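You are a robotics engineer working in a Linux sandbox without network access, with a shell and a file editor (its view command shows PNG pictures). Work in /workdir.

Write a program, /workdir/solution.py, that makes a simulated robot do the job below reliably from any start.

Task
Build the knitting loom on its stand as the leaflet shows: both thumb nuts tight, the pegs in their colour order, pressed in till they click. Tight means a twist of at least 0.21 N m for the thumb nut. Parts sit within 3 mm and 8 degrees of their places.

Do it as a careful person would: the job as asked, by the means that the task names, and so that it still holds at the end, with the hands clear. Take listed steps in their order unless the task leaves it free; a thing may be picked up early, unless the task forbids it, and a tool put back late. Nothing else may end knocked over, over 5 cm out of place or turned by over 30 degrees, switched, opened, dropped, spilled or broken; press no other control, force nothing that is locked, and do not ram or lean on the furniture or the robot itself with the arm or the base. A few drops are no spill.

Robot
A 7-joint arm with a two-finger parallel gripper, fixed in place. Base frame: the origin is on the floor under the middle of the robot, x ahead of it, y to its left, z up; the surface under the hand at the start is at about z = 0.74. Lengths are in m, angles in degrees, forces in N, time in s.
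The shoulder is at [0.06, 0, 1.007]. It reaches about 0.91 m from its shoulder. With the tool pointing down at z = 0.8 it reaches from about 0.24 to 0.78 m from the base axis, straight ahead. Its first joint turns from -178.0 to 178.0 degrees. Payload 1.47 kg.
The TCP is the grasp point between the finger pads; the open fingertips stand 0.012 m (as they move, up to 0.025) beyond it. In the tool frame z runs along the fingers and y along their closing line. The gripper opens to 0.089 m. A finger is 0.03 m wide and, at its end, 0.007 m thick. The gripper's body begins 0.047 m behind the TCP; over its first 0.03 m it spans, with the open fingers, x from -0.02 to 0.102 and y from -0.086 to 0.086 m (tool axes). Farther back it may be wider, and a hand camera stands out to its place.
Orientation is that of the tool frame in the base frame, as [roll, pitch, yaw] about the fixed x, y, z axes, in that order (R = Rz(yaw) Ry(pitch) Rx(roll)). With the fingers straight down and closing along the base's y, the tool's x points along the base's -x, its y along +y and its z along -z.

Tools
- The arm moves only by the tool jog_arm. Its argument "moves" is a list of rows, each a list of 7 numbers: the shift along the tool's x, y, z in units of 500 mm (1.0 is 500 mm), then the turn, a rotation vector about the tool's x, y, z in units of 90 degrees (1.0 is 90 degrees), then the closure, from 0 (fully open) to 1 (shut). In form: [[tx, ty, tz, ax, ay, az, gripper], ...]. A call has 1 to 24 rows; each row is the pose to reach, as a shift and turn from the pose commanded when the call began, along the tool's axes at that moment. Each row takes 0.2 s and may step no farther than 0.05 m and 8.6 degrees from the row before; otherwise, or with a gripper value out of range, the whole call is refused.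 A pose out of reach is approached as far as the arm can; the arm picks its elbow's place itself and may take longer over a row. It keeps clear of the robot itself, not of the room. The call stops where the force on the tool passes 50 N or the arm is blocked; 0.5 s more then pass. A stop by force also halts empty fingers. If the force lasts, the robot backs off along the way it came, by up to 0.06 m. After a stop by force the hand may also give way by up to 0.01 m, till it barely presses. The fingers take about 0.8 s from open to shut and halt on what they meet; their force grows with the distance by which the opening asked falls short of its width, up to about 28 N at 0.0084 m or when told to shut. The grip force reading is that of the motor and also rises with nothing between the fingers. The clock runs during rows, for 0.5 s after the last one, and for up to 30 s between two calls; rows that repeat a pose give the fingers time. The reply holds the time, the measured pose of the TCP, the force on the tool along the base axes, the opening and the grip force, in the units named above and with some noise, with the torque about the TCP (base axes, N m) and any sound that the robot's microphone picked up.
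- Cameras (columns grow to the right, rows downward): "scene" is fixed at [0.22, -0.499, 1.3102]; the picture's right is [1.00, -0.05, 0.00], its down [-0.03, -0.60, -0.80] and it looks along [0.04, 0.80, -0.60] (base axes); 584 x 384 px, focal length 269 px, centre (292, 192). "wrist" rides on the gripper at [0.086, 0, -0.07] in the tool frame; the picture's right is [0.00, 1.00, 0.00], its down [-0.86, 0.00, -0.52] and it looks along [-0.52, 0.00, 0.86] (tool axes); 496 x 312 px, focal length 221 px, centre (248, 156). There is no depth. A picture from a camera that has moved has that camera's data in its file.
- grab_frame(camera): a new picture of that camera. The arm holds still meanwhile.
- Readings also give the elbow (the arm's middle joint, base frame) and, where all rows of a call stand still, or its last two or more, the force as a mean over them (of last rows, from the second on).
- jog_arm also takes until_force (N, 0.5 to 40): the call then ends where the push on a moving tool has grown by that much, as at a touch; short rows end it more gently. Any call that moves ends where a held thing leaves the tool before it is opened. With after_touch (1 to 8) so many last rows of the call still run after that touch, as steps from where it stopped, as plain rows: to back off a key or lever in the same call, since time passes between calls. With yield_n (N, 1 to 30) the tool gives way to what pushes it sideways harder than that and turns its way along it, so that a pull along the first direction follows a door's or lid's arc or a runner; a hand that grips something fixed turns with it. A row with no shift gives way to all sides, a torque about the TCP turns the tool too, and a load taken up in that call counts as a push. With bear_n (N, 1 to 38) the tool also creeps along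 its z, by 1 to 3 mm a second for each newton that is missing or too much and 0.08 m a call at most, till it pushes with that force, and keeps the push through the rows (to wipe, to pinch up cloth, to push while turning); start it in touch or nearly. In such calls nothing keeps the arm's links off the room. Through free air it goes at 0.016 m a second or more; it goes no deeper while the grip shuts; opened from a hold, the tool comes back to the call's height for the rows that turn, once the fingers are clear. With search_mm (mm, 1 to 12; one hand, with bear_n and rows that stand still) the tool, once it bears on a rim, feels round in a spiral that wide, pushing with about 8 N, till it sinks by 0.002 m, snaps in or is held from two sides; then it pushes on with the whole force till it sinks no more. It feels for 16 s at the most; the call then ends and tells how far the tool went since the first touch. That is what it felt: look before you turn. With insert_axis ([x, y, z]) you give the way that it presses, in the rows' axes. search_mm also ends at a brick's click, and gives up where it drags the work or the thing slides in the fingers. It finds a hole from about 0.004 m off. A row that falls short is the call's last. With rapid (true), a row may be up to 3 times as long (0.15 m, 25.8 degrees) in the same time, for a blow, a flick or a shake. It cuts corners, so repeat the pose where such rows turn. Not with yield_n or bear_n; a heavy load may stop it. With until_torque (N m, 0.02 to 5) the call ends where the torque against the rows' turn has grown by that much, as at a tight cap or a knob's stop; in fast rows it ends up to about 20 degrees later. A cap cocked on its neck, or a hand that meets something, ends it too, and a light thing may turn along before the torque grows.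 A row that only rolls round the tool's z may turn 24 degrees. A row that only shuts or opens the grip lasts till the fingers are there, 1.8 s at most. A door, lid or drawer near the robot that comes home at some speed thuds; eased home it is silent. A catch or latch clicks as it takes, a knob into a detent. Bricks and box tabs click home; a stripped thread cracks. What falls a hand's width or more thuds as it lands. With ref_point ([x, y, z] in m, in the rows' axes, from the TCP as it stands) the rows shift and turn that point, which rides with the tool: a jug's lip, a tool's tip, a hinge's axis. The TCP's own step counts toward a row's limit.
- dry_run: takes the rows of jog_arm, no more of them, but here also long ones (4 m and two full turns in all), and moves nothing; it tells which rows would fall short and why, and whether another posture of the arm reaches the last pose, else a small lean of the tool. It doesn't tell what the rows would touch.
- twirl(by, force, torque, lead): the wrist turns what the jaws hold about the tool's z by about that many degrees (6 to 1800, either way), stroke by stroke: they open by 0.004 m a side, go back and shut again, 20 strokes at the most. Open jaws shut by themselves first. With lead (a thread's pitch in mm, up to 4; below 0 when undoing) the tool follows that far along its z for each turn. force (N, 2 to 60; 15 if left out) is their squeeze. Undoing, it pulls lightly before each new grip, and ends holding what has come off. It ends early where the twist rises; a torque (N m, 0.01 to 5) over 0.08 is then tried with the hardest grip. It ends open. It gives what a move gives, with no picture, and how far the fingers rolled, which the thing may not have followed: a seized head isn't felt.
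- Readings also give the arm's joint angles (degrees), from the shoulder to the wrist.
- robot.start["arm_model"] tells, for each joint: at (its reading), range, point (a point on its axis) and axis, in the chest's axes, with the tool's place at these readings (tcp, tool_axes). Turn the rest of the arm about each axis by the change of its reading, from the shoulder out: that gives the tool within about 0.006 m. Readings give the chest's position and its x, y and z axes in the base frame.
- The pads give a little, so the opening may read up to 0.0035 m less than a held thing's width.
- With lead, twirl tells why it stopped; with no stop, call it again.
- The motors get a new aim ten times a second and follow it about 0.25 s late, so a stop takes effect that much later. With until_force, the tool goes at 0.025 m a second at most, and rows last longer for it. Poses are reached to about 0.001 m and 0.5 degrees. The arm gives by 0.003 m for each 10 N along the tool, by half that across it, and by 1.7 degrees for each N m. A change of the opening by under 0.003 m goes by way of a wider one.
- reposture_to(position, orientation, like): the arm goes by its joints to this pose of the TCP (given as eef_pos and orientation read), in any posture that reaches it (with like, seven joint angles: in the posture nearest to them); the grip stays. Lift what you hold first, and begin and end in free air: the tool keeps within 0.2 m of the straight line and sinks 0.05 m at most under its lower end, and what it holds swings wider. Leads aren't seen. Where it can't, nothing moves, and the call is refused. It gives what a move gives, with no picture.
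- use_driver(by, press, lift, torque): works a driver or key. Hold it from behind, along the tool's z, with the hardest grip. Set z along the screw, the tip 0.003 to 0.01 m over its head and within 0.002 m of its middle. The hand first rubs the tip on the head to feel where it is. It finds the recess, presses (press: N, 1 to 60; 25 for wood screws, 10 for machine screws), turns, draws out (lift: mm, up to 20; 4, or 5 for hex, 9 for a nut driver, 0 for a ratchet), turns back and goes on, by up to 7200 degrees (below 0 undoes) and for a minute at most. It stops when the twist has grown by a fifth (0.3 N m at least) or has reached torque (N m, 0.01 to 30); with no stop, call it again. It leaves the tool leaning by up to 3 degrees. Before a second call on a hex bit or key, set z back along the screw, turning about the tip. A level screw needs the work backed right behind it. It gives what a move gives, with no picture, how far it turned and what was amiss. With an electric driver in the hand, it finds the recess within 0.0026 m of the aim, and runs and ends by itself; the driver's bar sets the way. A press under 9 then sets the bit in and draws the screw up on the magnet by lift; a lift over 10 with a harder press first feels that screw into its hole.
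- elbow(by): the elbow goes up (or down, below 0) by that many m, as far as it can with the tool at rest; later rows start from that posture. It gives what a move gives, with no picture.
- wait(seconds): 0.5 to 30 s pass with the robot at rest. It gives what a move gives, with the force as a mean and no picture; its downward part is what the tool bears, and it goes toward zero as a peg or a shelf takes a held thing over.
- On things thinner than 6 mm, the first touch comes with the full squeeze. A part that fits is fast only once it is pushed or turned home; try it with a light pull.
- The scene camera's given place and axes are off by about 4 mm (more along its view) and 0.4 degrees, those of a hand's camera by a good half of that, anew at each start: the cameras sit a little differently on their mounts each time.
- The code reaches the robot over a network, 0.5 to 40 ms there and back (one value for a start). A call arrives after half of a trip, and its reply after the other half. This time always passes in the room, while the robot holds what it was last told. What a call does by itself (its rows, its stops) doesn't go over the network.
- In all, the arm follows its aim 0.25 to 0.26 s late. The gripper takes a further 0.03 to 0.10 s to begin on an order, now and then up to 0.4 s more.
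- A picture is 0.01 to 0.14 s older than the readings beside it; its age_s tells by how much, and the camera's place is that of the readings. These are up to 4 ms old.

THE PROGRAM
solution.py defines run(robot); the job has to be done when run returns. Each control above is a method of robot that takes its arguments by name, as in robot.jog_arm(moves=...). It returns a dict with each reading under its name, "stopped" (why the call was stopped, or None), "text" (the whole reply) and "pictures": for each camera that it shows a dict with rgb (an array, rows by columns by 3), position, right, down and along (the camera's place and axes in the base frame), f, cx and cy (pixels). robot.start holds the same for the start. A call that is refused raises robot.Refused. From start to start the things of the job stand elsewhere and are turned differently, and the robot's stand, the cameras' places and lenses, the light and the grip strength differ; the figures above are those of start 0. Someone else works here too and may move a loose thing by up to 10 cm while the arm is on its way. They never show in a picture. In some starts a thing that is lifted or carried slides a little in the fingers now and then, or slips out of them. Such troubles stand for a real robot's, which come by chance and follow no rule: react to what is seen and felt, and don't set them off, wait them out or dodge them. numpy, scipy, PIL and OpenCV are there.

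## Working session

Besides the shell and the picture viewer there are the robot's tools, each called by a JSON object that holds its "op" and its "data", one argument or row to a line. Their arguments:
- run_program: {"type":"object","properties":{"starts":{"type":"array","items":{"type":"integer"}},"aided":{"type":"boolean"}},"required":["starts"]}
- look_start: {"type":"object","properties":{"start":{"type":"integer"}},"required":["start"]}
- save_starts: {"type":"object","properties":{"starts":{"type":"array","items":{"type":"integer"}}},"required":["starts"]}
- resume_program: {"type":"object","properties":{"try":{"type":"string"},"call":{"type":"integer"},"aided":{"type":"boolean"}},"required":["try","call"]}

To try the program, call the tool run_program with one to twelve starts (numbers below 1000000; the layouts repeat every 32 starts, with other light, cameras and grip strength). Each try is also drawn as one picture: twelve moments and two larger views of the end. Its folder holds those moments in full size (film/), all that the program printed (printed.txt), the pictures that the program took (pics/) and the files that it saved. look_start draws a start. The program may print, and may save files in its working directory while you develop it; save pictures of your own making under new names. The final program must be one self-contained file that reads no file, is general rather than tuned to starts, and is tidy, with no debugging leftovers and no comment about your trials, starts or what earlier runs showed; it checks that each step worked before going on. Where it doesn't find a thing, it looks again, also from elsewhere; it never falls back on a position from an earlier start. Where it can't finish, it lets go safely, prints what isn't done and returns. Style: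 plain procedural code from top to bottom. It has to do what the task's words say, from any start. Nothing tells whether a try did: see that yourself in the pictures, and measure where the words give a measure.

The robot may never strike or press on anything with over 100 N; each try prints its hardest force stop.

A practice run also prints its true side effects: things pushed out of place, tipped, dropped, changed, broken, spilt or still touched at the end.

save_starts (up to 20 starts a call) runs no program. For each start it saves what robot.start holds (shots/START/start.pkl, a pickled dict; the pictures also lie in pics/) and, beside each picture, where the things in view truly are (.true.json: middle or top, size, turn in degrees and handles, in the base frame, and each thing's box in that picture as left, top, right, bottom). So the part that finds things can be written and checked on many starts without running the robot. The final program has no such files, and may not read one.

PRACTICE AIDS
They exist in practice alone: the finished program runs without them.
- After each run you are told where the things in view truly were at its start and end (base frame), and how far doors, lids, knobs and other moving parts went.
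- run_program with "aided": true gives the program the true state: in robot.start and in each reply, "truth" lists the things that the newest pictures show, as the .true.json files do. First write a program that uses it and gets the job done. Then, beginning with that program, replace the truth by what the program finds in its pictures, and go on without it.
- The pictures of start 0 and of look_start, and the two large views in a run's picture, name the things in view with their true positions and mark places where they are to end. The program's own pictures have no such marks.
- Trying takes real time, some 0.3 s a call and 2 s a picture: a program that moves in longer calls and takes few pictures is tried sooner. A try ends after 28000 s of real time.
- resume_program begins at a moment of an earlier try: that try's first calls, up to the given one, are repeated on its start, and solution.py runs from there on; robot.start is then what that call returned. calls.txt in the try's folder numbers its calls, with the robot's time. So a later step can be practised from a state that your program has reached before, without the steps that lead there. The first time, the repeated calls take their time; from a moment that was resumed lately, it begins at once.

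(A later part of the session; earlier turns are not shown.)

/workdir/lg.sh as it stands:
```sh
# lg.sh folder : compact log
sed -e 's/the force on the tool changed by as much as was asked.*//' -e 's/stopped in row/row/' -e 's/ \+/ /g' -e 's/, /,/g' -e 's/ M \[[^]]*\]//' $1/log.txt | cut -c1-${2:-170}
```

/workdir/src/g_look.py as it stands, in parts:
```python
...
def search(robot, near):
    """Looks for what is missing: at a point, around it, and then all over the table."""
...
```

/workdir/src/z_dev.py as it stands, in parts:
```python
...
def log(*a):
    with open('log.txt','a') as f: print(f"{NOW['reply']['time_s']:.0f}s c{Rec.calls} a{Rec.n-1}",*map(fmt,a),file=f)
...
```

{"op": "run_program", "data": {
  "starts": [257,260,261,262,265,267,268,271,273,285,214,195],
  "aided": true
}}

```text
start 257: the program ran to its end; ended at 1372 s after 667 calls; force stops 0; side effects: none; picture: runs/037_start257/film.png
truly, at the start (base frame, m): loom ring middle [0.264, 0.551, 0.756], turned 150.0 degrees; wooden sleeve middle [0.474, 0.105, 0.776], turned -89.0 degrees; wooden sleeve middle [0.678, 0.112, 0.776], turned -21.0 degrees; thumb nut middle [0.308, 0.296, 0.756], turned 180.0 degrees; thumb nut middle [0.387, 0.272, 0.756], turned 61.0 degrees; pink loom peg middle [0.752, 0.192, 0.755], turned 70.0 degrees; teal loom peg middle [0.39, 0.171, 0.763], turned 178.0 degrees; yellow loom peg middle [0.633, 0.155, 0.755], turned -121.0 degrees; pink loom peg middle [0.33, 0.229, 0.763], turned -87.0 degrees; teal loom peg middle [0.75, 0.131, 0.763], turned 161.0 degrees; yellow loom peg middle [0.601, 0.244, 0.755], turned 57.0 degrees; pink loom peg middle [0.513, 0.084, 0.755], turned -21.0 degrees; teal loom peg middle [0.709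, 0.093, 0.763], turned -120.0 degrees; yellow loom peg middle [0.512, 0.004, 0.763], turned -126.0 degrees; pink loom peg middle [0.459, 0.064, 0.763], turned 57.0 degrees; teal loom peg middle [0.687, 0.176, 0.755], turned 63.0 degrees
truly, at the end (base frame, m): loom ring middle [0.488, 0.352, 0.829], turned 135.0 degrees; wooden sleeve middle [0.413, 0.426, 0.794], turned 23.0 degrees; thumb nut middle [0.562, 0.278, 0.843], turned 119.0 degrees; thumb nut middle [0.414, 0.426, 0.843], turned 16.0 degrees; pink loom peg middle [0.46, 0.304, 0.848], turned 40.0 degrees; teal loom peg middle [0.488, 0.297, 0.849], turned 135.0 degrees; yellow loom peg middle [0.536, 0.379, 0.848], turned -32.0 degrees; pink loom peg middle [0.536, 0.324, 0.849], turned -102.0 degrees; teal loom peg middle [0.543, 0.352, 0.848], turned -138.0 degrees; yellow loom peg middle [0.441, 0.325, 0.849], turned 128.0 degrees; pink loom peg middle [0.516, 0.4, 0.848], turned 134.0 degrees; teal loom peg middle [0.433, 0.352, 0.849], turned -58.0 degrees; yellow loom peg middle [0.516, 0.304, 0.849], turned -96.0 degrees; pink loom peg middle [0.44, 0.38, 0.849], turned 94.0 degrees; teal loom peg middle [0.488, 0.407, 0.848], turned 29.0 degrees; yellow loom peg middle [0.461, 0.4, 0.848], turned -142.0 degrees
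The loom is built.

start 260: the program ran to its end; ended at 1288 s after 639 calls; force stops 0; side effects: none; picture: runs/037_start260/film.png
truly, at the start (base frame, m): loom ring middle [0.204, 0.468, 0.756], turned -118.0 degrees; wooden sleeve middle [0.246, 0.207, 0.767], turned 21.0 degrees; wooden sleeve middle [0.655, 0.015, 0.767], turned -109.0 degrees; thumb nut middle [0.393, 0.137, 0.756], turned 15.0 degrees; thumb nut middle [0.339, 0.165, 0.756], turned -127.0 degrees; pink loom peg middle [0.713, 0.233, 0.763], turned -120.0 degrees; teal loom peg middle [0.614, 0.089, 0.762], turned 155.0 degrees; yellow loom peg middle [0.462, 0.155, 0.755], turned 78.0 degrees; pink loom peg middle [0.725, 0.063, 0.763], turned -34.0 degrees; teal loom peg middle [0.517, 0.167, 0.755], turned 160.0 degrees; yellow loom peg middle [0.43, 0.099, 0.755], turned 94.0 degrees; pink loom peg middle [0.326, 0.273, 0.755], turned 1.0 degrees; teal loom peg middle [0.688, 0.25, 0.763], turned 68.0 degrees; yellow loom peg middle [0.28, 0.257, 0.755], turned 113.0 degrees; pink loom peg middle [0.36, 0.22, 0.755], turned 20.0 degrees; teal loom peg middle [0.624, -0.033, 0.763], turned -23.0 degrees
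truly, at the end (base frame, m): loom ring middle [0.451, 0.318, 0.829], turned 135.0 degrees; wooden sleeve middle [0.376, 0.393, 0.794], turned 22.0 degrees; thumb nut middle [0.526, 0.244, 0.843], turned 4.0 degrees; thumb nut middle [0.376, 0.392, 0.843], turned -136.0 degrees; pink loom peg middle [0.499, 0.291, 0.849], turned -59.0 degrees; teal loom peg middle [0.451, 0.263, 0.848], turned 139.0 degrees; yellow loom peg middle [0.479, 0.271, 0.848], turned -148.0 degrees; pink loom peg middle [0.404, 0.346, 0.849], turned 12.0 degrees; teal loom peg middle [0.451, 0.373, 0.848], turned 32.0 degrees; yellow loom peg middle [0.424, 0.366, 0.848], turned 30.0 degrees; pink loom peg middle [0.479, 0.366, 0.848], turned -14.0 degrees; teal loom peg middle [0.397, 0.318, 0.849], turned 113.0 degrees; yellow loom peg middle [0.499, 0.346, 0.848], turned -60.0 degrees; pink loom peg middle [0.424, 0.271, 0.848], turned -45.0 degrees; teal loom peg middle [0.506, 0.318, 0.848], turned 51.0 degrees; yellow loom peg middle [0.404, 0.291, 0.849], turned 119.0 degrees
Mishap: the peg can't be put there in this grip
The loom is built.

start 261: the program ran to its end; ended at 1425 s after 759 calls; force stops 0; side effects: none; picture: runs/037_start261/film.png
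truly, at the start (base frame, m): loom ring middle [0.104, 0.625, 0.756], turned 126.0 degrees; wooden sleeve middle [0.192, 0.347, 0.767], turned -175.0 degrees; wooden sleeve middle [0.215, 0.46, 0.776], turned 138.0 degrees; thumb nut middle [0.301, 0.636, 0.756], turned 151.0 degrees; thumb nut middle [0.56, 0.146, 0.747], turned 53.0 degrees; pink loom peg middle [0.576, 0.209, 0.763], turned 148.0 degrees; teal loom peg middle [0.42, 0.11, 0.746], turned -122.0 degrees; yellow loom peg middle [0.227, 0.408, 0.755], turned 42.0 degrees; pink loom peg middle [0.537, 0.445, 0.763], turned -30.0 degrees; teal loom peg middle [0.269, 0.239, 0.763], turned -63.0 degrees; yellow loom peg middle [0.667, 0.336, 0.763], turned -163.0 degrees; pink loom peg middle [0.632, 0.252, 0.763], turned 176.0 degrees; teal loom peg middle [0.465, 0.246, 0.755], turned -131.0 degrees; yellow loom peg middle [0.477, 0.301, 0.755], turned 54.0 degrees; pink loom peg middle [0.673, 0.256, 0.763], turned 111.0 degrees; teal loom peg middle [0.613, 0.332, 0.755], turned 80.0 degrees
truly, at the end (base frame, m): loom ring middle [0.381, 0.459, 0.829], turned 135.0 degrees; wooden sleeve middle [0.306, 0.533, 0.794], turned 172.0 degrees; wooden sleeve middle [0.455, 0.384, 0.794], turned 112.0 degrees; thumb nut middle [0.307, 0.533, 0.843], turned 101.0 degrees; thumb nut middle [0.455, 0.384, 0.843], turned 59.0 degrees; pink loom peg middle [0.409, 0.507, 0.848], turned -167.0 degrees; teal loom peg middle [0.381, 0.514, 0.848], turned -172.0 degrees; yellow loom peg middle [0.334, 0.432, 0.848], turned 118.0 degrees; pink loom peg middle [0.354, 0.412, 0.848], turned 29.0 degrees; teal loom peg middle [0.326, 0.459, 0.849], turned -32.0 degrees; yellow loom peg middle [0.409, 0.412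, 0.849], turned -164.0 degrees; pink loom peg middle [0.334, 0.487, 0.849], turned -152.0 degrees; teal loom peg middle [0.381, 0.404, 0.848], turned -68.0 degrees; yellow loom peg middle [0.429, 0.487, 0.849], turned -56.0 degrees; pink loom peg middle [0.429, 0.432, 0.848], turned 126.0 degrees; teal loom peg middle [0.436, 0.46, 0.849], turned 54.0 degrees
Mishap: the peg doesn't take hold in its hole
Mishap: the peg isn't in the grip
The loom is built.

start 262: the program ran to its end; ended at 1566 s after 849 calls; force stops 0; side effects: none; picture: runs/037_start262/film.png
truly, at the start (base frame, m): loom ring middle [0.268, 0.586, 0.755], turned -110.0 degrees; wooden sleeve middle [0.475, 0.196, 0.749], turned -56.0 degrees; wooden sleeve middle [0.452, 0.295, 0.776], turned 16.0 degrees; thumb nut middle [0.325, 0.377, 0.752], turned 164.0 degrees; thumb nut middle [0.458, 0.223, 0.747], turned 18.0 degrees; pink loom peg middle [0.72, 0.092, 0.763], turned -149.0 degrees; teal loom peg middle [0.579, 0.16, 0.755], turned 113.0 degrees; yellow loom peg middle [0.653, 0.194, 0.755], turned -106.0 degrees; pink loom peg middle [0.762, 0.392, 0.763], turned -122.0 degrees; teal loom peg middle [0.512, 0.312, 0.755], turned 172.0 degrees; yellow loom peg middle [0.445, 0.386, 0.755], turned 164.0 degrees; pink loom peg middle [0.853, 0.224, 0.763], turned -90.0 degrees; teal loom peg middle [0.646, 0.055, 0.763], turned -166.0 degrees; yellow loom peg middle [0.672, 0.117, 0.755], turned 128.0 degrees; pink loom peg middle [0.563, 0.26, 0.755], turned 126.0 degrees; teal loom peg middle [0.412, 0.281, 0.763], turned 164.0 degrees
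truly, at the end (base frame, m): loom ring middle [0.557, 0.422, 0.829], turned 135.0 degrees; wooden sleeve middle [0.484, 0.497, 0.794], turned 68.0 degrees; thumb nut middle [0.483, 0.497, 0.843], turned 151.0 degrees; thumb nut middle [0.631, 0.348, 0.843], turned -17.0 degrees; pink loom peg middle [0.51, 0.449, 0.849], turned -118.0 degrees; teal loom peg middle [0.557, 0.367, 0.848], turned -129.0 degrees; yellow loom peg middle [0.53, 0.47, 0.848], turned 7.0 degrees; pink loom peg middle [0.605, 0.394, 0.849], turned -137.0 degrees; teal loom peg middle [0.558, 0.477, 0.849], turned 59.0 degrees; yellow loom peg middle [0.51, 0.395, 0.849], turned 92.0 degrees; pink loom peg middle [0.585, 0.469, 0.849], turned -60.0 degrees; teal loom peg middle [0.502, 0.422, 0.848], turned -106.0 degrees; yellow loom peg middle [0.606, 0.449, 0.848], turned 29.0 degrees; pink loom peg middle [0.53, 0.374, 0.848], turned -130.0 degrees; teal loom peg middle [0.613, 0.421, 0.849], turned -180.0 degrees; yellow loom peg middle [0.585, 0.374, 0.849], turned 171.0 degrees
Mishap: a part is no longer where it was
The loom is built.

start 265: the program ran to its end; ended at 1078 s after 544 calls; force stops 0; side effects: none; picture: runs/037_start265/film.png
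truly, at the start (base frame, m): loom ring middle [0.283, 0.527, 0.755], turned 43.0 degrees; wooden sleeve middle [0.296, 0.367, 0.776], turned -121.0 degrees; wooden sleeve middle [0.805, 0.088, 0.767], turned -101.0 degrees; thumb nut middle [0.341, 0.207, 0.747], turned -59.0 degrees; thumb nut middle [0.391, 0.258, 0.756], turned 162.0 degrees; pink loom peg middle [0.583, 0.168, 0.755], turned -15.0 degrees; teal loom peg middle [0.47, 0.086, 0.763], turned -134.0 degrees; yellow loom peg middle [0.477, 0.039, 0.763], turned -152.0 degrees; pink loom peg middle [0.374, 0.165, 0.763], turned -33.0 degrees; yellow loom peg middle [0.504, -0.002, 0.763], turned 111.0 degrees; pink loom peg middle [0.687, 0.296, 0.763], turned -18.0 degrees; teal loom peg middle [0.619, 0.375, 0.763], turned 102.0 degrees; yellow loom peg middle [0.56, -0.003, 0.763], turned -108.0 degrees; pink loom peg middle [0.629, -0.027, 0.763], turned -92.0 degrees; teal loom peg middle [0.667, -0.043, 0.763], turned -47.0 degrees; yellow loom peg middle [0.753, 0.254, 0.763], turned -3.0 degrees
truly, at the end (base frame, m): loom ring middle [0.523, 0.317, 0.829], turned -44.0 degrees; thumb nut middle [0.598, 0.244, 0.843], turned -106.0 degrees; thumb nut middle [0.447, 0.39, 0.843], turned 121.0 degrees; pink loom peg middle [0.475, 0.344, 0.848], turned 11.0 degrees; teal loom peg middle [0.468, 0.316, 0.849], turned -90.0 degrees; yellow loom peg middle [0.476, 0.289, 0.848], turned -32.0 degrees; pink loom peg middle [0.55, 0.365, 0.849], turned -32.0 degrees; teal loom peg middle [0.522, 0.372, 0.849], turned -67.0 degrees; yellow loom peg middle [0.552, 0.27, 0.849], turned 139.0 degrees; pink loom peg middle [0.571, 0.29, 0.849], turned 10.0 degrees; teal loom peg middle [0.524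, 0.262, 0.849], turned 101.0 degrees; yellow loom peg middle [0.495, 0.364, 0.849], turned -77.0 degrees; pink loom peg middle [0.496, 0.269, 0.849], turned -63.0 degrees; teal loom peg middle [0.578, 0.318, 0.848], turned 28.0 degrees; yellow loom peg middle [0.571, 0.345, 0.848], turned 101.0 degrees; loom stand middle [0.522, 0.317, 0.801], turned -44.0 degrees
The loom is built.

start 267: the program ran to its end; ended at 1342 s after 688 calls; force stops 0; side effects: none; picture: runs/037_start267/film.png
truly, at the start (base frame, m): loom ring middle [0.227, 0.483, 0.754], turned 24.0 degrees; wooden sleeve middle [0.405, 0.209, 0.776], turned -107.0 degrees; wooden sleeve middle [0.458, 0.144, 0.776], turned 118.0 degrees; thumb nut middle [0.208, 0.263, 0.747], turned 94.0 degrees; thumb nut middle [0.564, -0.059, 0.756], turned 118.0 degrees; pink loom peg middle [0.45, 0.018, 0.763], turned 156.0 degrees; teal loom peg middle [0.713, 0.038, 0.763], turned -94.0 degrees; yellow loom peg middle [0.716, 0.167, 0.755], turned -103.0 degrees; pink loom peg middle [0.356, 0.107, 0.763], turned -38.0 degrees; teal loom peg middle [0.78, 0.047, 0.763], turned 20.0 degrees; yellow loom peg middle [0.535, -0.027, 0.755], turned 147.0 degrees; pink loom peg middle [0.417, 0.035, 0.763], turned 173.0 degrees; teal loom peg middle [0.305, 0.146, 0.763], turned 118.0 degrees; yellow loom peg middle [0.517, 0.019, 0.755], turned 27.0 degrees; pink loom peg middle [0.664, 0.131, 0.755], turned -121.0 degrees; teal loom peg middle [0.692, -0.026, 0.763], turned 167.0 degrees
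truly, at the end (base frame, m): loom ring middle [0.488, 0.281, 0.829], turned -45.0 degrees; wooden sleeve middle [0.413, 0.356, 0.794], turned -113.0 degrees; thumb nut middle [0.413, 0.356, 0.843], turned 68.0 degrees; thumb nut middle [0.561, 0.207, 0.843], turned 102.0 degrees; pink loom peg middle [0.46, 0.234, 0.849], turned -174.0 degrees; teal loom peg middle [0.433, 0.281, 0.848], turned -19.0 degrees; yellow loom peg middle [0.536, 0.309, 0.848], turned 32.0 degrees; pink loom peg middle [0.515, 0.329, 0.849], turned -22.0 degrees; teal loom peg middle [0.488, 0.336, 0.849], turned 52.0 degrees; yellow loom peg middle [0.44, 0.254, 0.849], turned 130.0 degrees; pink loom peg middle [0.535, 0.254, 0.848], turned -155.0 degrees; teal loom peg middle [0.488, 0.226, 0.848], turned 73.0 degrees; yellow loom peg middle [0.515, 0.234, 0.848], turned -172.0 degrees; pink loom peg middle [0.44, 0.309, 0.848], turned 12.0 degrees; teal loom peg middle [0.543, 0.281, 0.848], turned -134.0 degrees; yellow loom peg middle [0.46, 0.329, 0.848], turned 30.0 degrees
The loom is built.

start 268: the program ran to its end; ended at 1561 s after 787 calls; force stops 0; side effects: none; picture: runs/037_start268/film.png
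truly, at the start (base frame, m): loom ring middle [0.308, 0.493, 0.756], turned 32.0 degrees; wooden sleeve middle [0.703, 0.354, 0.767], turned 104.0 degrees; wooden sleeve middle [0.85, 0.133, 0.767], turned -48.0 degrees; thumb nut middle [0.492, 0.249, 0.756], turned -171.0 degrees; thumb nut middle [0.562, 0.125, 0.756], turned 177.0 degrees; pink loom peg middle [0.652, 0.008, 0.755], turned 33.0 degrees; teal loom peg middle [0.731, 0.282, 0.755], turned 171.0 degrees; yellow loom peg middle [0.499, 0.199, 0.755], turned 113.0 degrees; pink loom peg middle [0.317, 0.263, 0.746], turned -134.0 degrees; teal loom peg middle [0.593, 0.04, 0.763], turned -151.0 degrees; yellow loom peg middle [0.703, 0.227, 0.755], turned 30.0 degrees; pink loom peg middle [0.447, 0.459, 0.755], turned 122.0 degrees; teal loom peg middle [0.516, 0.17, 0.755], turned 36.0 degrees; yellow loom peg middle [0.762, 0.157, 0.755], turned 38.0 degrees; pink loom peg middle [0.661, 0.395, 0.763], turned 124.0 degrees; teal loom peg middle [0.411, 0.193, 0.763], turned 1.0 degrees
truly, at the end (base frame, m): loom ring middle [0.56, 0.352, 0.829], turned -45.0 degrees; wooden sleeve middle [0.485, 0.427, 0.794], turned 112.0 degrees; thumb nut middle [0.634, 0.277, 0.843], turned 88.0 degrees; thumb nut middle [0.486, 0.427, 0.843], turned 177.0 degrees; pink loom peg middle [0.587, 0.4, 0.848], turned 155.0 degrees; teal loom peg middle [0.56, 0.408, 0.848], turned -30.0 degrees; yellow loom peg middle [0.512, 0.325, 0.848], turned 119.0 degrees; pink loom peg middle [0.532, 0.305, 0.848], turned -105.0 degrees; teal loom peg middle [0.615, 0.353, 0.849], turned -91.0 degrees; yellow loom peg middle [0.608, 0.38, 0.848], turned 161.0 degrees; pink loom peg middle [0.513, 0.38, 0.849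], turned -173.0 degrees; teal loom peg middle [0.56, 0.298, 0.849], turned -118.0 degrees; yellow loom peg middle [0.533, 0.4, 0.848], turned 28.0 degrees; pink loom peg middle [0.608, 0.325, 0.849], turned 126.0 degrees; teal loom peg middle [0.505, 0.353, 0.848], turned 47.0 degrees; yellow loom peg middle [0.588, 0.305, 0.849], turned -41.0 degrees
Mishap: a part is no longer where it was
The loom is built.

start 271: the program ran to its end; ended at 1568 s after 821 calls; force stops 0; side effects: none; picture: runs/037_start271/film.png
truly, at the start (base frame, m): loom ring middle [0.182, 0.534, 0.756], turned 34.0 degrees; wooden sleeve middle [0.545, 0.384, 0.767], turned -29.0 degrees; wooden sleeve middle [0.225, 0.221, 0.767], turned -72.0 degrees; thumb nut middle [0.295, 0.234, 0.756], turned -122.0 degrees; thumb nut middle [0.361, 0.157, 0.756], turned -75.0 degrees; pink loom peg middle [0.703, 0.222, 0.763], turned -37.0 degrees; teal loom peg middle [0.546, 0.055, 0.763], turned -104.0 degrees; yellow loom peg middle [0.588, 0.14, 0.763], turned -121.0 degrees; teal loom peg middle [0.651, 0.299, 0.763], turned -38.0 degrees; yellow loom peg middle [0.535, 0.17, 0.755], turned 55.0 degrees; pink loom peg middle [0.381, 0.231, 0.755], turned -69.0 degrees; teal loom peg middle [0.27, 0.302, 0.755], turned 164.0 degrees; yellow loom peg middle [0.41, 0.131, 0.755], turned -48.0 degrees; pink loom peg middle [0.491, 0.145, 0.755], turned -143.0 degrees; teal loom peg middle [0.449, 0.04, 0.763], turned 161.0 degrees; yellow loom peg middle [0.28, 0.187, 0.763], turned 128.0 degrees
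truly, at the end (base frame, m): loom ring middle [0.381, 0.388, 0.829], turned -45.0 degrees; wooden sleeve middle [0.307, 0.463, 0.794], turned 39.0 degrees; wooden sleeve middle [0.455, 0.314, 0.794], turned -85.0 degrees; thumb nut middle [0.455, 0.314, 0.843], turned -147.0 degrees; thumb nut middle [0.307, 0.462, 0.843], turned -77.0 degrees; pink loom peg middle [0.429, 0.361, 0.848], turned -7.0 degrees; teal loom peg middle [0.436, 0.388, 0.848], turned -29.0 degrees; yellow loom peg middle [0.409, 0.341, 0.849], turned -106.0 degrees; pink loom peg middle [0.354, 0.341, 0.849], turned 166.0 degrees; teal loom peg middle [0.326, 0.388, 0.849], turned 6.0 degrees; yellow loom peg middle [0.429, 0.416, 0.848], turned -152.0 degrees; pink loom peg middle [0.334, 0.416, 0.848], turned 36.0 degrees; teal loom peg middle [0.381, 0.443, 0.848], turned 32.0 degrees; yellow loom peg middle [0.334, 0.361, 0.848], turned 20.0 degrees; pink loom peg middle [0.409, 0.436, 0.848], turned -124.0 degrees; teal loom peg middle [0.381, 0.334, 0.849], turned 141.0 degrees
Mishap: the fingers were stopped on the way to a ring
Mishap: the nut isn't in the grip
Mishap: a part is no longer where it was
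The loom is built.

start 273: the program ran to its end; ended at 1270 s after 643 calls; force stops 0; side effects: none; picture: runs/037_start273/film.png
truly, at the start (base frame, m): loom ring middle [0.334, 0.564, 0.756], turned -125.0 degrees; wooden sleeve middle [0.371, 0.302, 0.776], turned -128.0 degrees; wooden sleeve middle [0.293, 0.31, 0.767], turned 56.0 degrees; thumb nut middle [0.455, 0.163, 0.747], turned 102.0 degrees; thumb nut middle [0.566, 0.081, 0.756], turned 29.0 degrees; teal loom peg middle [0.646, 0.207, 0.755], turned -177.0 degrees; pink loom peg middle [0.321, 0.26, 0.763], turned 2.0 degrees; teal loom peg middle [0.567, 0.014, 0.763], turned -46.0 degrees; yellow loom peg middle [0.423, 0.245, 0.755], turned -82.0 degrees; pink loom peg middle [0.531, 0.151, 0.755], turned 33.0 degrees; teal loom peg middle [0.723, 0.066, 0.763], turned 76.0 degrees; yellow loom peg middle [0.493, 0.129, 0.763], turned 92.0 degrees; pink loom peg middle [0.628, 0.034, 0.755], turned 113.0 degrees; teal loom peg middle [0.757, 0.049, 0.763], turned 42.0 degrees; yellow loom peg middle [0.572, 0.198, 0.755], turned 47.0 degrees
truly, at the end (base frame, m): loom ring middle [0.558, 0.353, 0.829], turned 135.0 degrees; wooden sleeve middle [0.483, 0.427, 0.794], turned -128.0 degrees; wooden sleeve middle [0.631, 0.278, 0.794], turned 25.0 degrees; thumb nut middle [0.483, 0.427, 0.843], turned 78.0 degrees; thumb nut middle [0.631, 0.278, 0.843], turned 29.0 degrees; pink loom peg middle [0.53, 0.305, 0.848], turned 122.0 degrees; teal loom peg middle [0.558, 0.408, 0.848], turned 20.0 degrees; yellow loom peg middle [0.606, 0.38, 0.848], turned -47.0 degrees; pink loom peg middle [0.606, 0.325, 0.849], turned -13.0 degrees; teal loom peg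 middle [0.503, 0.353, 0.848], turned 28.0 degrees; yellow loom peg middle [0.531, 0.401, 0.848], turned 30.0 degrees; pink loom peg middle [0.586, 0.401, 0.848], turned 45.0 degrees; teal loom peg middle [0.558, 0.298, 0.849], turned 45.0 degrees; yellow loom peg middle [0.585, 0.305, 0.848], turned 107.0 degrees; pink loom peg middle [0.51, 0.381, 0.848], turned 132.0 degrees; teal loom peg middle [0.613, 0.353, 0.848], turned 117.0 degrees
The loom is built.

start 285: the program ran to its end; ended at 1429 s after 742 calls; force stops 0; side effects: none; picture: runs/037_start285/film.png
truly, at the start (base frame, m): loom ring middle [0.55, 0.46, 0.756], turned 169.0 degrees; wooden sleeve middle [0.416, -0.049, 0.776], turned -97.0 degrees; wooden sleeve middle [0.388, -0.198, 0.767], turned -94.0 degrees; thumb nut middle [0.408, 0.328, 0.756], turned -34.0 degrees; thumb nut middle [0.577, -0.162, 0.752], turned -131.0 degrees; pink loom peg middle [0.713, -0.13, 0.763], turned -123.0 degrees; teal loom peg middle [0.692, -0.037, 0.763], turned 115.0 degrees; yellow loom peg middle [0.396, 0.005, 0.763], turned 46.0 degrees; pink loom peg middle [0.63, -0.166, 0.752], turned 48.0 degrees; teal loom peg middle [0.413, 0.069, 0.755], turned -140.0 degrees; yellow loom peg middle [0.382, -0.153, 0.763], turned 155.0 degrees; pink loom peg middle [0.659, -0.129, 0.755], turned 154.0 degrees; teal loom peg middle [0.476, -0.004, 0.755], turned 70.0 degrees; yellow loom peg middle [0.686, -0.004, 0.754], turned 112.0 degrees; pink loom peg middle [0.442, -0.095, 0.755], turned 159.0 degrees; teal loom peg middle [0.704, -0.162, 0.763], turned 54.0 degrees
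truly, at the end (base frame, m): loom ring middle [0.592, 0.156, 0.829], turned -91.0 degrees; wooden sleeve middle [0.593, 0.26, 0.794], turned -38.0 degrees; wooden sleeve middle [0.59, 0.05, 0.794], turned -68.0 degrees; thumb nut middle [0.594, 0.26, 0.843], turned -19.0 degrees; thumb nut middle [0.59, 0.05, 0.843], turned -51.0 degrees; pink loom peg middle [0.645, 0.17, 0.849], turned -12.0 degrees; teal loom peg middle [0.63, 0.117, 0.848], turned -172.0 degrees; yellow loom peg middle [0.539, 0.171, 0.848], turned 124.0 degrees; pink loom peg middle [0.539, 0.143, 0.849], turned 166.0 degrees; teal loom peg middle [0.552, 0.118, 0.848], turned -105.0 degrees; yellow loom peg middle [0.607, 0.209, 0.848], turned 168.0 degrees; pink loom peg middle [0.579, 0.21, 0.849], turned 121.0 degrees; teal loom peg middle [0.632, 0.195, 0.849], turned -3.0 degrees; yellow loom peg middle [0.645, 0.142, 0.849], turned 0.0 degrees; pink loom peg middle [0.605, 0.103, 0.848], turned -73.0 degrees; teal loom peg middle [0.554, 0.196, 0.849], turned 101.0 degrees
Mishap: the nut isn't in the grip
The loom is built.

start 214: the program ran to its end; ended at 1306 s after 673 calls; force stops 0; side effects: none; picture: runs/037_start214/film.png
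truly, at the start (base frame, m): loom ring middle [0.324, 0.451, 0.756], turned 43.0 degrees; wooden sleeve middle [0.282, 0.258, 0.767], turned -170.0 degrees; wooden sleeve middle [0.482, 0.205, 0.776], turned 65.0 degrees; thumb nut middle [0.35, 0.269, 0.756], turned 43.0 degrees; thumb nut middle [0.597, -0.021, 0.756], turned -81.0 degrees; pink loom peg middle [0.798, 0.221, 0.763], turned -152.0 degrees; teal loom peg middle [0.41, 0.136, 0.75], turned 144.0 degrees; yellow loom peg middle [0.468, 0.075, 0.746], turned 48.0 degrees; pink loom peg middle [0.709, 0.041, 0.763], turned -66.0 degrees; teal loom peg middle [0.691, 0.164, 0.755], turned -139.0 degrees; yellow loom peg middle [0.787, 0.078, 0.763], turned 115.0 degrees; pink loom peg middle [0.638, 0.354, 0.763], turned 42.0 degrees; teal loom peg middle [0.798, 0.123, 0.763], turned 123.0 degrees; yellow loom peg middle [0.56, -0.041, 0.763], turned 131.0 degrees; pink loom peg middle [0.753, 0.018, 0.763], turned 116.0 degrees; teal loom peg middle [0.536, 0.016, 0.763], turned -86.0 degrees
truly, at the end (base frame, m): loom ring middle [0.523, 0.318, 0.829], turned -45.0 degrees; wooden sleeve middle [0.448, 0.39, 0.794], turned 69.0 degrees; thumb nut middle [0.448, 0.391, 0.843], turned -47.0 degrees; thumb nut middle [0.597, 0.243, 0.843], turned -73.0 degrees; pink loom peg middle [0.55, 0.365, 0.849], turned -137.0 degrees; teal loom peg middle [0.523, 0.263, 0.848], turned -76.0 degrees; yellow loom peg middle [0.476, 0.29, 0.849], turned -9.0 degrees; pink loom peg middle [0.571, 0.29, 0.849], turned -37.0 degrees; teal loom peg middle [0.578, 0.318, 0.848], turned -42.0 degrees; yellow loom peg middle [0.496, 0.365, 0.849], turned 145.0 degrees; pink loom peg middle [0.475, 0.345, 0.848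], turned 101.0 degrees; teal loom peg middle [0.523, 0.373, 0.849], turned 155.0 degrees; yellow loom peg middle [0.551, 0.27, 0.849], turned 161.0 degrees; pink loom peg middle [0.496, 0.27, 0.849], turned 147.0 degrees; teal loom peg middle [0.468, 0.318, 0.849], turned -8.0 degrees; yellow loom peg middle [0.57, 0.345, 0.848], turned -68.0 degrees
The loom is built.

start 195: the program ran to its end; ended at 1288 s after 658 calls; force stops 0; side effects: none; picture: runs/037_start195/film.png
truly, at the start (base frame, m): loom ring middle [0.246, 0.593, 0.756], turned -173.0 degrees; wooden sleeve middle [0.319, 0.443, 0.776], turned -19.0 degrees; wooden sleeve middle [0.49, 0.103, 0.767], turned -175.0 degrees; thumb nut middle [0.352, 0.236, 0.747], turned 27.0 degrees; thumb nut middle [0.425, 0.26, 0.756], turned 22.0 degrees; pink loom peg middle [0.524, 0.182, 0.755], turned -133.0 degrees; teal loom peg middle [0.604, 0.049, 0.763], turned 130.0 degrees; yellow loom peg middle [0.498, 0.264, 0.755], turned -102.0 degrees; pink loom peg middle [0.647, 0.074, 0.763], turned 98.0 degrees; teal loom peg middle [0.605, 0.286, 0.774], turned 0.0 degrees; yellow loom peg middle [0.678, 0.343, 0.754], turned 122.0 degrees; pink loom peg middle [0.663, 0.127, 0.763], turned 158.0 degrees; teal loom peg middle [0.71, 0.205, 0.754], turned -137.0 degrees; yellow loom peg middle [0.538, 0.061, 0.746], turned -129.0 degrees; pink loom peg middle [0.587, 0.102, 0.754], turned 68.0 degrees; teal loom peg middle [0.426, 0.179, 0.763], turned -156.0 degrees
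truly, at the end (base frame, m): loom ring middle [0.485, 0.423, 0.829], turned 135.0 degrees; wooden sleeve middle [0.411, 0.496, 0.794], turned -144.0 degrees; thumb nut middle [0.411, 0.496, 0.843], turned 31.0 degrees; thumb nut middle [0.56, 0.349, 0.843], turned 27.0 degrees; pink loom peg middle [0.513, 0.471, 0.849], turned 138.0 degrees; teal loom peg middle [0.54, 0.423, 0.848], turned -156.0 degrees; yellow loom peg middle [0.513, 0.376, 0.848], turned -150.0 degrees; pink loom peg middle [0.438, 0.45, 0.848], turned 144.0 degrees; teal loom peg middle [0.486, 0.368, 0.849], turned -30.0 degrees; yellow loom peg middle [0.533, 0.451, 0.848], turned -122.0 degrees; pink loom peg middle [0.458, 0.375, 0.848], turned -172.0 degrees; teal loom peg middle [0.485, 0.478, 0.848], turned 42.0 degrees; yellow loom peg middle [0.457, 0.47, 0.848], turned 83.0 degrees; pink loom peg middle [0.533, 0.396, 0.848], turned 29.0 degrees; teal loom peg middle [0.43, 0.422, 0.848], turned -110.0 degrees; yellow loom peg middle [0.438, 0.395, 0.848], turned 137.0 degrees
Mishap: the nut isn't in the grip
The loom is built.
```

```bash
cd /workdir; for f in runs/037_start*; do echo "== $f $(grep -o 'real [0-9]*' $f/log.txt | tail -1)"; sh lg.sh $f 150 | grep -E -B0 "TROUBLE|PUSH|pushed|refused|gone"; done
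```

```text
== runs/037_start195 real 2072
226s c157 a32 TROUBLE the nut isn't in the grip
--
1015s c494 a71 refused [ 62. 10. -5. 134. -64. 43. -56.] [ 39. -7. 8. 148. 7. -6. -5.]
--
1191s c601 a81 refused [ 49. 6. 7. 113. 50. 37. 7.] [ 30. -34. 15. 155. 101. -19. 14.]
--
1210s c606 a81 refused [ 5. -46. 34. 163. 74. 0. 46.] [ 49. 31. -25. 145. 5. -51. 14.]
== runs/037_start214 real 1986
62s c57 a17 PUSH tpeg(0.230,0.062,0.016 t84 az-179) [52.7 0.49 0. ] 8 real 307
--
109s c66 a18 pushed [-0.3 -0.9 -0.5] F [0.5,1.1,0.6] w 6.1
--
1152s c576 a83 refused [ 86. 29. -6. 110. -49. 75. 140.] [ 34. -12. 1. 144. -7. 18. -166.]
--
1244s c628 a89 refused [ 62. 44. -2. 60. -29. 106. 74.] [ 33. 61. 0. 23. 1. 110. 4.]
== runs/037_start257 real 2223
120s c69 a21 PUSH tpeg(0.269,0.067,0.016 t89 az19) [32.95 0. 0. ] 0 real 407
--
154s c77 a22 pushed [ 0.1 -0.3 1. ] F [-1.6,0.0,2.3] w 8.0
--
164s c87 a24 PUSH ypeg(0.245,0.014,0.016 t85 az-164) [32.62 0. 0. ] 8 real 470
--
191s c96 a25 pushed [ 0.4 -0.2 -0.3] F [0.6,0.4,0.7] w 8.3
--
201s c106 a27 PUSH ypeg(0.270,0.016,0.016 t88 az-164) [12.86 0. 0. ] 8 real 606
--
244s c116 a28 pushed [-0.1 -0.3 0.6] F [0.0,0.4,0.3] w 8.0
--
1191s c559 a86 refused [ 8. 39. 4. 66. 28. 107. -135.] [ 92. 2. -3. 120. -42. 80. 134.]
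--
1243s c586 a90 refused [ 96. 32. -6. 108. -50. 77. 141.] [ 41. -13. 1. 144. -16. 20. -150.]
== runs/037_start260 real 1999
54s c55 a17 PUSH tpeg(0.154,-0.009,0.016 t89 az115) [ 0. -34.33 0. ] 15 real 284
--
100s c67 a18 pushed [-0.9 0.1 -1. ] F [0.2,-0.1,0.6] w 8.0
--
1101s c520 a82 TROUBLE the peg can't be put there in this grip
--
1220s c597 a92 refused [104. 40. -7. 101. -52. 88. 144.] [ 42. -17. -0. 138. -4. 45. -165.]
== runs/037_start261 real 2212
67s c55 a17 PUSH tpeg(0.211,-0.040,0.016 t87 az-176) [-44.1 -3.39 0. ] 0 real 320
--
110s c63 a18 pushed [-0.5 0.1 0.8] F [-0.2,-0.2,0.5] w 7.9
--
119s c73 a20 PUSH tpeg(0.183,-0.042,0.015 t85 az-168) [-34.67 -0. 0. ] 0 real 422
--
154s c87 a21 pushed [0.7 0.3 1. ] F [-1.1,0.1,0.2] w 8.0
--
880s c390 a63 TROUBLE the peg doesn't take hold in its hole
--
1201s c595 a84 TROUBLE the peg isn't in the grip
== runs/037_start262 real 2470
109s c70 a21 PUSH ypeg(0.231,-0.044,0.016 t88 az-151) [-94.85 0. 0. ] 8 real 355
--
139s c84 a22 pushed [ 21.5 -19. 1.9] F [-0.4,0.5,3.5] w 7.3 row 18: 
--
149s c94 a24 PUSH ypeg(0.189,-0.040,0.016 t85 az-173) [-37.71 0. 0. ] 8 real 419
--
179s c108 a25 pushed [ 3. -1.1 1.1] F [0.0,1.3,2.5] w 8.0 row 10: 
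188s c117 a27 gone ppeg(0.121,-0.061,0.016 t88 az81) 0.04 0.93
--
262s c167 a36 refused [ 19. 2. 1. 146. 78. 20. 98.] [ 69. 25. -19. 132. 2. -36. 8.]
--
1137s c568 a84 TROUBLE a part is no longer where it was
--
1296s c670 a99 refused [ 60. 27. 0. 147. -0. -50. -0.] [ 43. 5. -1. 124. -16. 22. -151.]
== runs/037_start265 real 1662
734s c302 a52 refused [ 32. -24. -5. 148. 4. 34. -65.] [ 59. 12. 0. 158. -0. -35. 0.]
== runs/037_start267 real 2104
90s c61 a19 PUSH ppeg(0.234,0.069,0.016 t86 az-165) [52.6 0. 0. ] 8 real 281
--
118s c73 a20 pushed [-0.2 0.2 -0.9] F [-0.9,-0.6,0.5] w 8.4
--
1152s c568 a81 refused [ 22. 42. -8. 83. -31. 101. 144.] [ 36. -23. -2. 153. -8. 20. -167.]
== runs/037_start268 real 2522
64s c57 a17 PUSH ypeg(0.194,0.065,0.016 t89 az-15) [ 12.86 -12.86 0. ] 8 real 413
--
108s c67 a18 pushed [0.7 0.3 0.7] F [-0.4,-0.2,0.2] w 0.0
--
116s c75 a20 PUSH ypeg(0.194,0.065,0.016 t89 az-15) [ 12.81 -12.81 0. ] 8 real 541
--
159s c84 a21 pushed [ 0.1 0.3 -0.2] F [-0.5,0.4,0.1] w 0.0
--
170s c93 a23 PUSH ypeg(0.195,0.065,0.016 t89 az-16) [ 13.21 -13.21 0. ] 15 real 624
--
212s c102 a24 pushed [-0.5 -0.6 0. ] F [-0.8,0.8,-0.5] w 0.0
--
220s c110 a26 PUSH ypeg(0.204,0.061,0.016 t89 az5) [-33.07 -0. 0. ] 15 real 672
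--
242s c120 a27 pushed [ 0.1 0.4 -0.1] F [0.8,-0.6,-0.1] w 8.0
--
599s c269 a51 TROUBLE a part is no longer where it was
== runs/037_start271 real 2481
67s c58 a17 PUSH ppeg(0.251,-0.043,0.016 t86 az172) [62.87 0. 0. ] 8 real 289
--
111s c65 a18 pushed [ 0.6 -0.7 0.9] F [-0.3,0.3,0.2] w 8.0
--
121s c75 a20 PUSH ypeg(0.266,0.005,0.015 t88 az11) [33.83 0. 0. ] 8 real 401
--
153s c86 a21 pushed [ 0. -0.6 -0.5] F [-0.2,-0.8,-0.2] w 7.9
--
162s c96 a23 PUSH ypeg(0.290,0.012,0.016 t90 az38) [13.8 0. 0. ] 8 real 524
--
205s c106 a24 pushed [ 1. -0.4 -0.2] F [-0.2,-0.6,-1.5] w 7.9
--
316s c182 a37 TROUBLE the fingers were stopped on the way to a ring
--
475s c296 a59 TROUBLE the nut isn't in the grip
--
714s c361 a71 TROUBLE a part is no longer where it was
--
1485s c768 a120 refused [ 62. -24. -9. 131. -8. 57. 5.] [ 40. 26. -16. 152. 6. -57. 8.]
== runs/037_start273 real 2210
62s c58 a17 PUSH tpeg(0.167,0.010,0.016 t87 az139) [-0. 38.33 0. ] 8 real 431
--
107s c70 a18 pushed [-14.1 -15. 1.1] F [0.1,-0.6,1.1] w 8.0 row 7: 
--
116s c79 a20 PUSH tpeg(0.170,0.017,0.016 t84 az137) [-50.63 -0. 0. ] 8 real 580
--
162s c91 a21 pushed [ 6.7 -6.5 2.6] F [-0.9,-0.1,3.7] w 7.9 row 13: 
--
1002s c470 a72 refused [ -11. -11. 10. 142. 58. 60. -117.] [ 57. 12. 0. 158. 0. -35. 0.]
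--
1119s c542 a80 refused [ 35. 10. -10. 113. 9. 36. 22.] [ 54. 3. -10. 152. 21. -36. -2.]
== runs/037_start285 real 2240
116s c70 a21 PUSH ppeg(0.252,-0.101,0.016 t86 az159) [53.54 -0. 0. ] 8 real 387
--
151s c80 a22 pushed [ 0.9 -0.7 0. ] F [0.1,-0.4,0.3] w 0.0
--
588s c274 a53 TROUBLE the nut isn't in the grip
--
865s c364 a67 refused [-17. 66. 5. 23. 34. 128. -51.] [ 5. 53. 2. 48. 17. 120. 26.]
```

```bash
cd /workdir && sh lg.sh runs/037_start260 190 | grep -B8 -A14 "TROUBLE" ; echo; sh lg.sh runs/037_start261 190 | grep -B14 -A22 "TROUBLE the peg doesn"; echo;  sh lg.sh runs/037_start271 190 | grep -B4 -A7 "TROUBLE the fingers"
```

```text
1070s c506 a81 down [-0.2 0.2 -8.6] d=5.6 F [-0.8,0.0,0.2] w 13.9 row 12: 
1072s c507 a81 press d=-0.8 F [-0.3,-0.7,9.7] w 13.9 heard: snap
1074s c508 a81 more F [-3.6,-1.8,13.3] w 13.9
1076s c510 a81 open F [0.2,-0.2,-0.2] w 22.4
1077s c511 a81 MOVE ypeg(-0.077,-0.113,0.016 t88 az68) lean 70 w 14 open 24 -> ypeg(-0.013,-0.002,0.109 t0 az-37) built 280 real 1825
1094s c516 a82 confirm ypeg(-0.077,-0.113,0.016 t88 az68) [-0.5 0.27 0. ] 0.11 0.91 0.94
1098s c518 a82 at [0.1 0.4 0.4] F [0.6,0.0,-1.1] w 24.4
1100s c519 a82 shut [ 0.1 0.3 -0.7] F [-0.5,-0.7,0.5] w 14.0
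1101s c520 a82 TROUBLE the peg can't be put there in this grip
1109s c524 a83 held (0.84 0.85 0.87) [ 0.82 -0.07 -0.46] 0.48
1114s c526 a83 lower [-0.1 0.9 0.4] d=0.4 F [0.1,-1.4,0.0] w 14.0 row 7: 
1115s c527 a83 open F [-0.1,-0.2,0.0] w 21.6
1122s c535 a85 search 0 2 17
1122s c535 a85 MOVE ypeg(-0.260,-0.009,0.016 t84 az-153) lean 15 w 14 open 24 -> ypeg(0.015,0.104,0.109 t0 az-37) built 147 real 1872
1128s c539 a86 confirm ypeg(-0.260,-0.009,0.016 t84 az-153) [-0.44 0.09 0. ] 0.51 0.91 0.95
1132s c541 a86 at [0. 0.3 0.2] F [0.3,-0.8,-0.2] w 24.1
1134s c542 a86 shut [0. 0.4 0.1] F [0.4,-0.5,0.4] w 14.4
1142s c549 a87 held (0.83 0.87 0.84) [ 0.59 0.87 -1.32] 1.31
1142s c549 a87 hover stand 1.50 0.96 0.60
1142s c549 a87 ring 1 [ 0.16 -0.03 -0. ] -0.01
1147s c554 a87 over [-0.2 -0.1 -0.7] F [0.3,0.0,-0.5] w 14.4
1150s c555 a87 down [ 0.3 0.3 -8.3] d=5.3 F [-0.7,-0.1,5.8] w 14.4
1153s c556 a87 press d=-1.5 F [-0.5,-0.6,13.2] w 14.4 heard: snap

835s c368 a61 open F [-0.2,1.0,0.2] w 22.6
836s c369 a61 MOVE tpeg(0.164,-0.041,0.011 t62 az-166) lean 30 w 14 open 24 -> tpeg(0.041,0.012,0.109 t0 az-54) built 141 real 1422
846s c374 a62 confirm tpeg(0.164,-0.041,0.011 t62 az-166) [-0.5 -0.89 0. ] 7.39 0.89 0.95
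851s c377 a62 at [ 0. -0.4 0.5] F [0.1,0.8,-0.3] w 24.5
853s c378 a62 shut [ 0. -0.4 0.5] F [-0.1,0.5,-0.1] w 13.5
858s c382 a63 held (0.73 0.86 0.93) [ 2.07 2.87 -1.4 ] 3.73
858s c382 a63 hover stand 1.92 0.99 0.10
858s c382 a63 ring 3 [-0.01 -0.1 -0.04] 0.02
861s c383 a63 over [0.4 0.4 0.1] F [-0.5,-0.5,0.7] w 13.5
864s c384 a63 down [-0. 0.1 -5.8] d=2.8 F [-0.2,-0.7,1.4] w 13.5 row 11: 
865s c385 a63 again d=0.1 F [-0.4,-0.7,0.7] w 13.5 row 5: 
873s c386 a63 feel [ -5.7 -4.4 -26.7] d=22.8 F [0.2,0.4,1.2] w 12.9 the tool went since the first touch: [-0.0057,-0.0046,-0.0207] row 3: it sank and bears again,or is held from two sides; t
875s c387 a63 press d=-7.2 F [-0.5,-0.5,1.1] w 12.9
876s c388 a63 more F [-0.6,0.4,-0.4] w 12.9
880s c390 a63 TROUBLE the peg doesn't take hold in its hole
884s c395 a64 held (0.69 0.71 0.94) [-2.22 0.71 1.11] 2.21
890s c397 a64 lower [-0.4 0.3 -3.7] d=-3.7 F [-0.4,0.1,-0.5] w 12.8
891s c398 a64 open F [0.5,-0.6,-0.7] w 22.2
900s c406 a66 search 0 2 17
900s c406 a66 MOVE tpeg(-0.210,-0.051,0.016 t85 az-60) lean 30 w 14 open 24 -> tpeg(0.041,0.012,0.109 t0 az-54) built 119 real 1520
910s c411 a67 confirm tpeg(-0.210,-0.051,0.016 t85 az-60) [-0.24 0.06 -0. ] 0.16 0.90 0.94
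915s c414 a67 at [-0.4 -0.3 0.2] F [0.2,-0.3,0.7] w 24.0
917s c415 a67 shut [-0.4 -0.3 0.2] F [-0.2,0.3,0.0] w 13.8
924s c420 a68 held (0.81 0.83 0.93) [-0.03 0.35 -0.78] 0.50
924s c420 a68 hover stand 1.36 0.99 0.10
924s c420 a68 ring 3 [ 0.33 0.05 -0.06] 0.05
929s c425 a68 over [-0.1 0.6 0.9] F [-0.3,-0.2,0.1] w 13.8
932s c426 a68 down [-0.1 0.5 -8.2] d=5.2 F [-1.8,-0.1,5.2] w 13.8
935s c427 a68 press d=-0.7 F [0.0,-1.8,15.5] w 13.8 heard: snap
937s c429 a68 open F [0.3,-0.2,0.5] w 21.4
938s c430 a68 MOVE tpeg(0.276,-0.168,0.007 t89 az14) lean -60 w 14 open 24 -> tpeg(-0.037,0.090,0.109 t0 az-54) built 159 real 1579
945s c434 a69 confirm tpeg(0.276,-0.168,0.007 t89 az14) [ 2.33 -0.98 -0. ] 2.12 0.56 0.47
952s c440 a69 at [-0.8 -0.3 0.1] F [0.7,-0.3,-0.3] w 23.3
953s c441 a69 shut [-0.8 -0.3 0.1] F [-0.8,1.2,0.5] w 13.4
961s c446 a70 held (0.70 0.75 0.90) [-0.85 -0.25 2.1 ] 2.34
961s c446 a70 hover stand 1.35 0.98 0.13
961s c446 a70 ring 3 [ 0. 0.32 -0.04] -0.02

306s c175 a36 inspect wsleeve(-0.103,0.050,0.054 t0 az-35) 0.82 2.07
306s c175 a36 inspect wsleeve(0.107,0.051,0.054 t0 az-35) 0.79 2.06
306s c175 a36 MOVE wring(-0.242,0.013,0.016 t0 az-173) lean 0 w 31 open 46 -> wring(0.002,0.050,0.089 t0 az-35) built 69 real 699
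315s c181 a37 blocked F [0.6,0.0,1.3] w 46.6 row 2: 
316s c182 a37 TROUBLE the fingers were stopped on the way to a ring
324s c189 a39 search 0 2 17
330s c195 a41 stand [-0.16 -0.16 0. ] -0.01 0.99 1.68
330s c195 a41 inspect wsleeve(-0.103,0.050,0.054 t0 az-34) 0.82 2.06
330s c195 a41 inspect wsleeve(0.107,0.050,0.054 t0 az-34) 0.80 2.06
330s c195 a41 MOVE wring(-0.222,-0.009,0.016 t0 az-11) lean 0 w 31 open 46 -> wring(0.002,0.050,0.089 t0 az-34) built 69 real 728
340s c202 a42 at [ 0.1 0.1 -0.1] F [0.2,0.4,-0.5] w 45.7
341s c203 a42 shut [0.2 0.1 0.1] F [-0.2,-0.1,1.8] w 30.5
```

```bash
cd /workdir && cat > t46.py <<'E'
import glob,re
for f in sorted(glob.glob('runs/0[23][0-9]_start*')):
    if f<'runs/027': continue
    try: Ls=open(f+'/log.txt').read().split('\n')
    except: continue
    for i,l in enumerate(Ls):
        if "isn't in the grip" in l:
            m=next(k for k in range(i,-1,-1) if ' MOVE ' in Ls[k])
            tags=[x.split()[3] for x in Ls[m+1:i]]
            name=re.search(r'MOVE (\w+)\(([^ ]*)',Ls[m]); 
            nxt=next((re.search(r'(MOVE|PUSH) (\w+\([^ ]* t\d+)',x).group(0) for x in Ls[i:] if re.search(r'(MOVE|PUSH) '+name.group(1),x)),None)
            print(f[5:],name.group(1),name.group(2),re.search(r'lean -?\d+ w \d+',Ls[m]).group(0),'rest' if ' rest ' in Ls[m] else 'built',int(l.split()[1][1:])-int(Ls[i-1].split()[1][1:]),tags[-1:],'=>',nxt)
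E
python3 t46.py
```

```text
027_start128 wring -0.307,-0.044,0.016 lean 0 w 31 built 1 ['shut'] => MOVE wring(-0.312,-0.051,0.016 t5
027_start128 tpeg 0.301,0.031,0.016 lean 90 w 47 rest 0 ['shut'] => MOVE tpeg(0.299,0.027,0.015 t88
027_start138 ynut -0.162,-0.042,0.016 lean 0 w 28 built 0 ['shut'] => MOVE ynut(-0.178,0.025,0.016 t0
027_start153 ynut -0.121,-0.154,0.014 lean 70 w 28 rest 1 ['shut'] => None
029_start164 wring -0.223,0.025,0.016 lean 0 w 31 built 1 ['shut'] => MOVE wring(-0.225,0.025,0.016 t0
029_start165 tpeg 0.420,-0.110,0.007 lean 45 w 14 built 0 ['shut'] => MOVE tpeg(0.497,-0.092,0.007 t84
029_start191 ynut 0.182,-0.128,0.016 lean 0 w 28 rest 0 ['shut'] => MOVE ynut(0.134,-0.097,0.016 t0
035_start194 tpeg 0.165,0.056,0.016 lean -135 w 14 rest 6 ['shut'] => MOVE tpeg(0.232,-0.048,0.016 t86
035_start207 ynut 0.051,-0.118,0.016 lean 0 w 28 built 1 ['shut'] => MOVE ynut(0.050,-0.118,0.016 t0
035_start207 ynut 0.050,-0.118,0.016 lean 0 w 28 built 2 ['shut'] => MOVE ynut(0.051,-0.116,0.016 t0
035_start212 ppeg 0.293,-0.109,0.016 lean -45 w 14 built 1 ['shut'] => MOVE ppeg(0.012,-0.101,0.016 t86
036_start194 tpeg -0.220,0.069,0.016 lean -45 w 14 built 1 ['shut'] => MOVE tpeg(-0.225,0.081,0.016 t89
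036_start195 ypeg 0.194,0.129,0.015 lean -110 w 11 rest 3 ['shut'] => None
036_start218 wring -0.233,0.005,0.016 lean 0 w 31 built 1 ['shut'] => MOVE wring(-0.231,0.006,0.016 t0
036_start218 ypeg 0.151,-0.106,0.016 lean 60 w 14 built 2 ['shut'] => MOVE ypeg(0.153,-0.111,0.016 t86
036_start221 wring -0.303,0.007,0.016 lean 0 w 31 built 2 ['shut'] => MOVE wring(-0.290,0.005,0.016 t0
036_start221 ypeg 0.278,-0.019,0.035 lean 0 w 14 built 0 ['shut'] => PUSH ypeg(0.263,0.012,0.016 t88
036_start221 ypeg 0.288,0.015,0.025 lean 120 w 11 rest 0 ['shut'] => MOVE ypeg(0.286,0.015,0.016 t86
036_start254 tpeg -0.201,-0.069,0.015 lean 45 w 14 built 0 ['shut'] => MOVE tpeg(-0.140,-0.108,0.016 t85
037_start195 ynut 0.074,-0.109,0.016 lean 0 w 28 built 1 ['shut'] => MOVE ynut(0.079,-0.113,0.016 t0
037_start261 ypeg 0.182,0.007,0.016 lean 90 w 47 rest 6 ['shut'] => MOVE ypeg(0.243,0.061,0.016 t88
037_start271 ynut -0.237,0.066,0.016 lean 0 w 28 built 5 ['shut'] => MOVE ynut(-0.236,0.065,0.016 t0
037_start285 ynut 0.319,0.033,0.012 lean -30 w 28 rest 7 ['shut'] => MOVE ynut(-0.248,-0.042,0.016 t0
```

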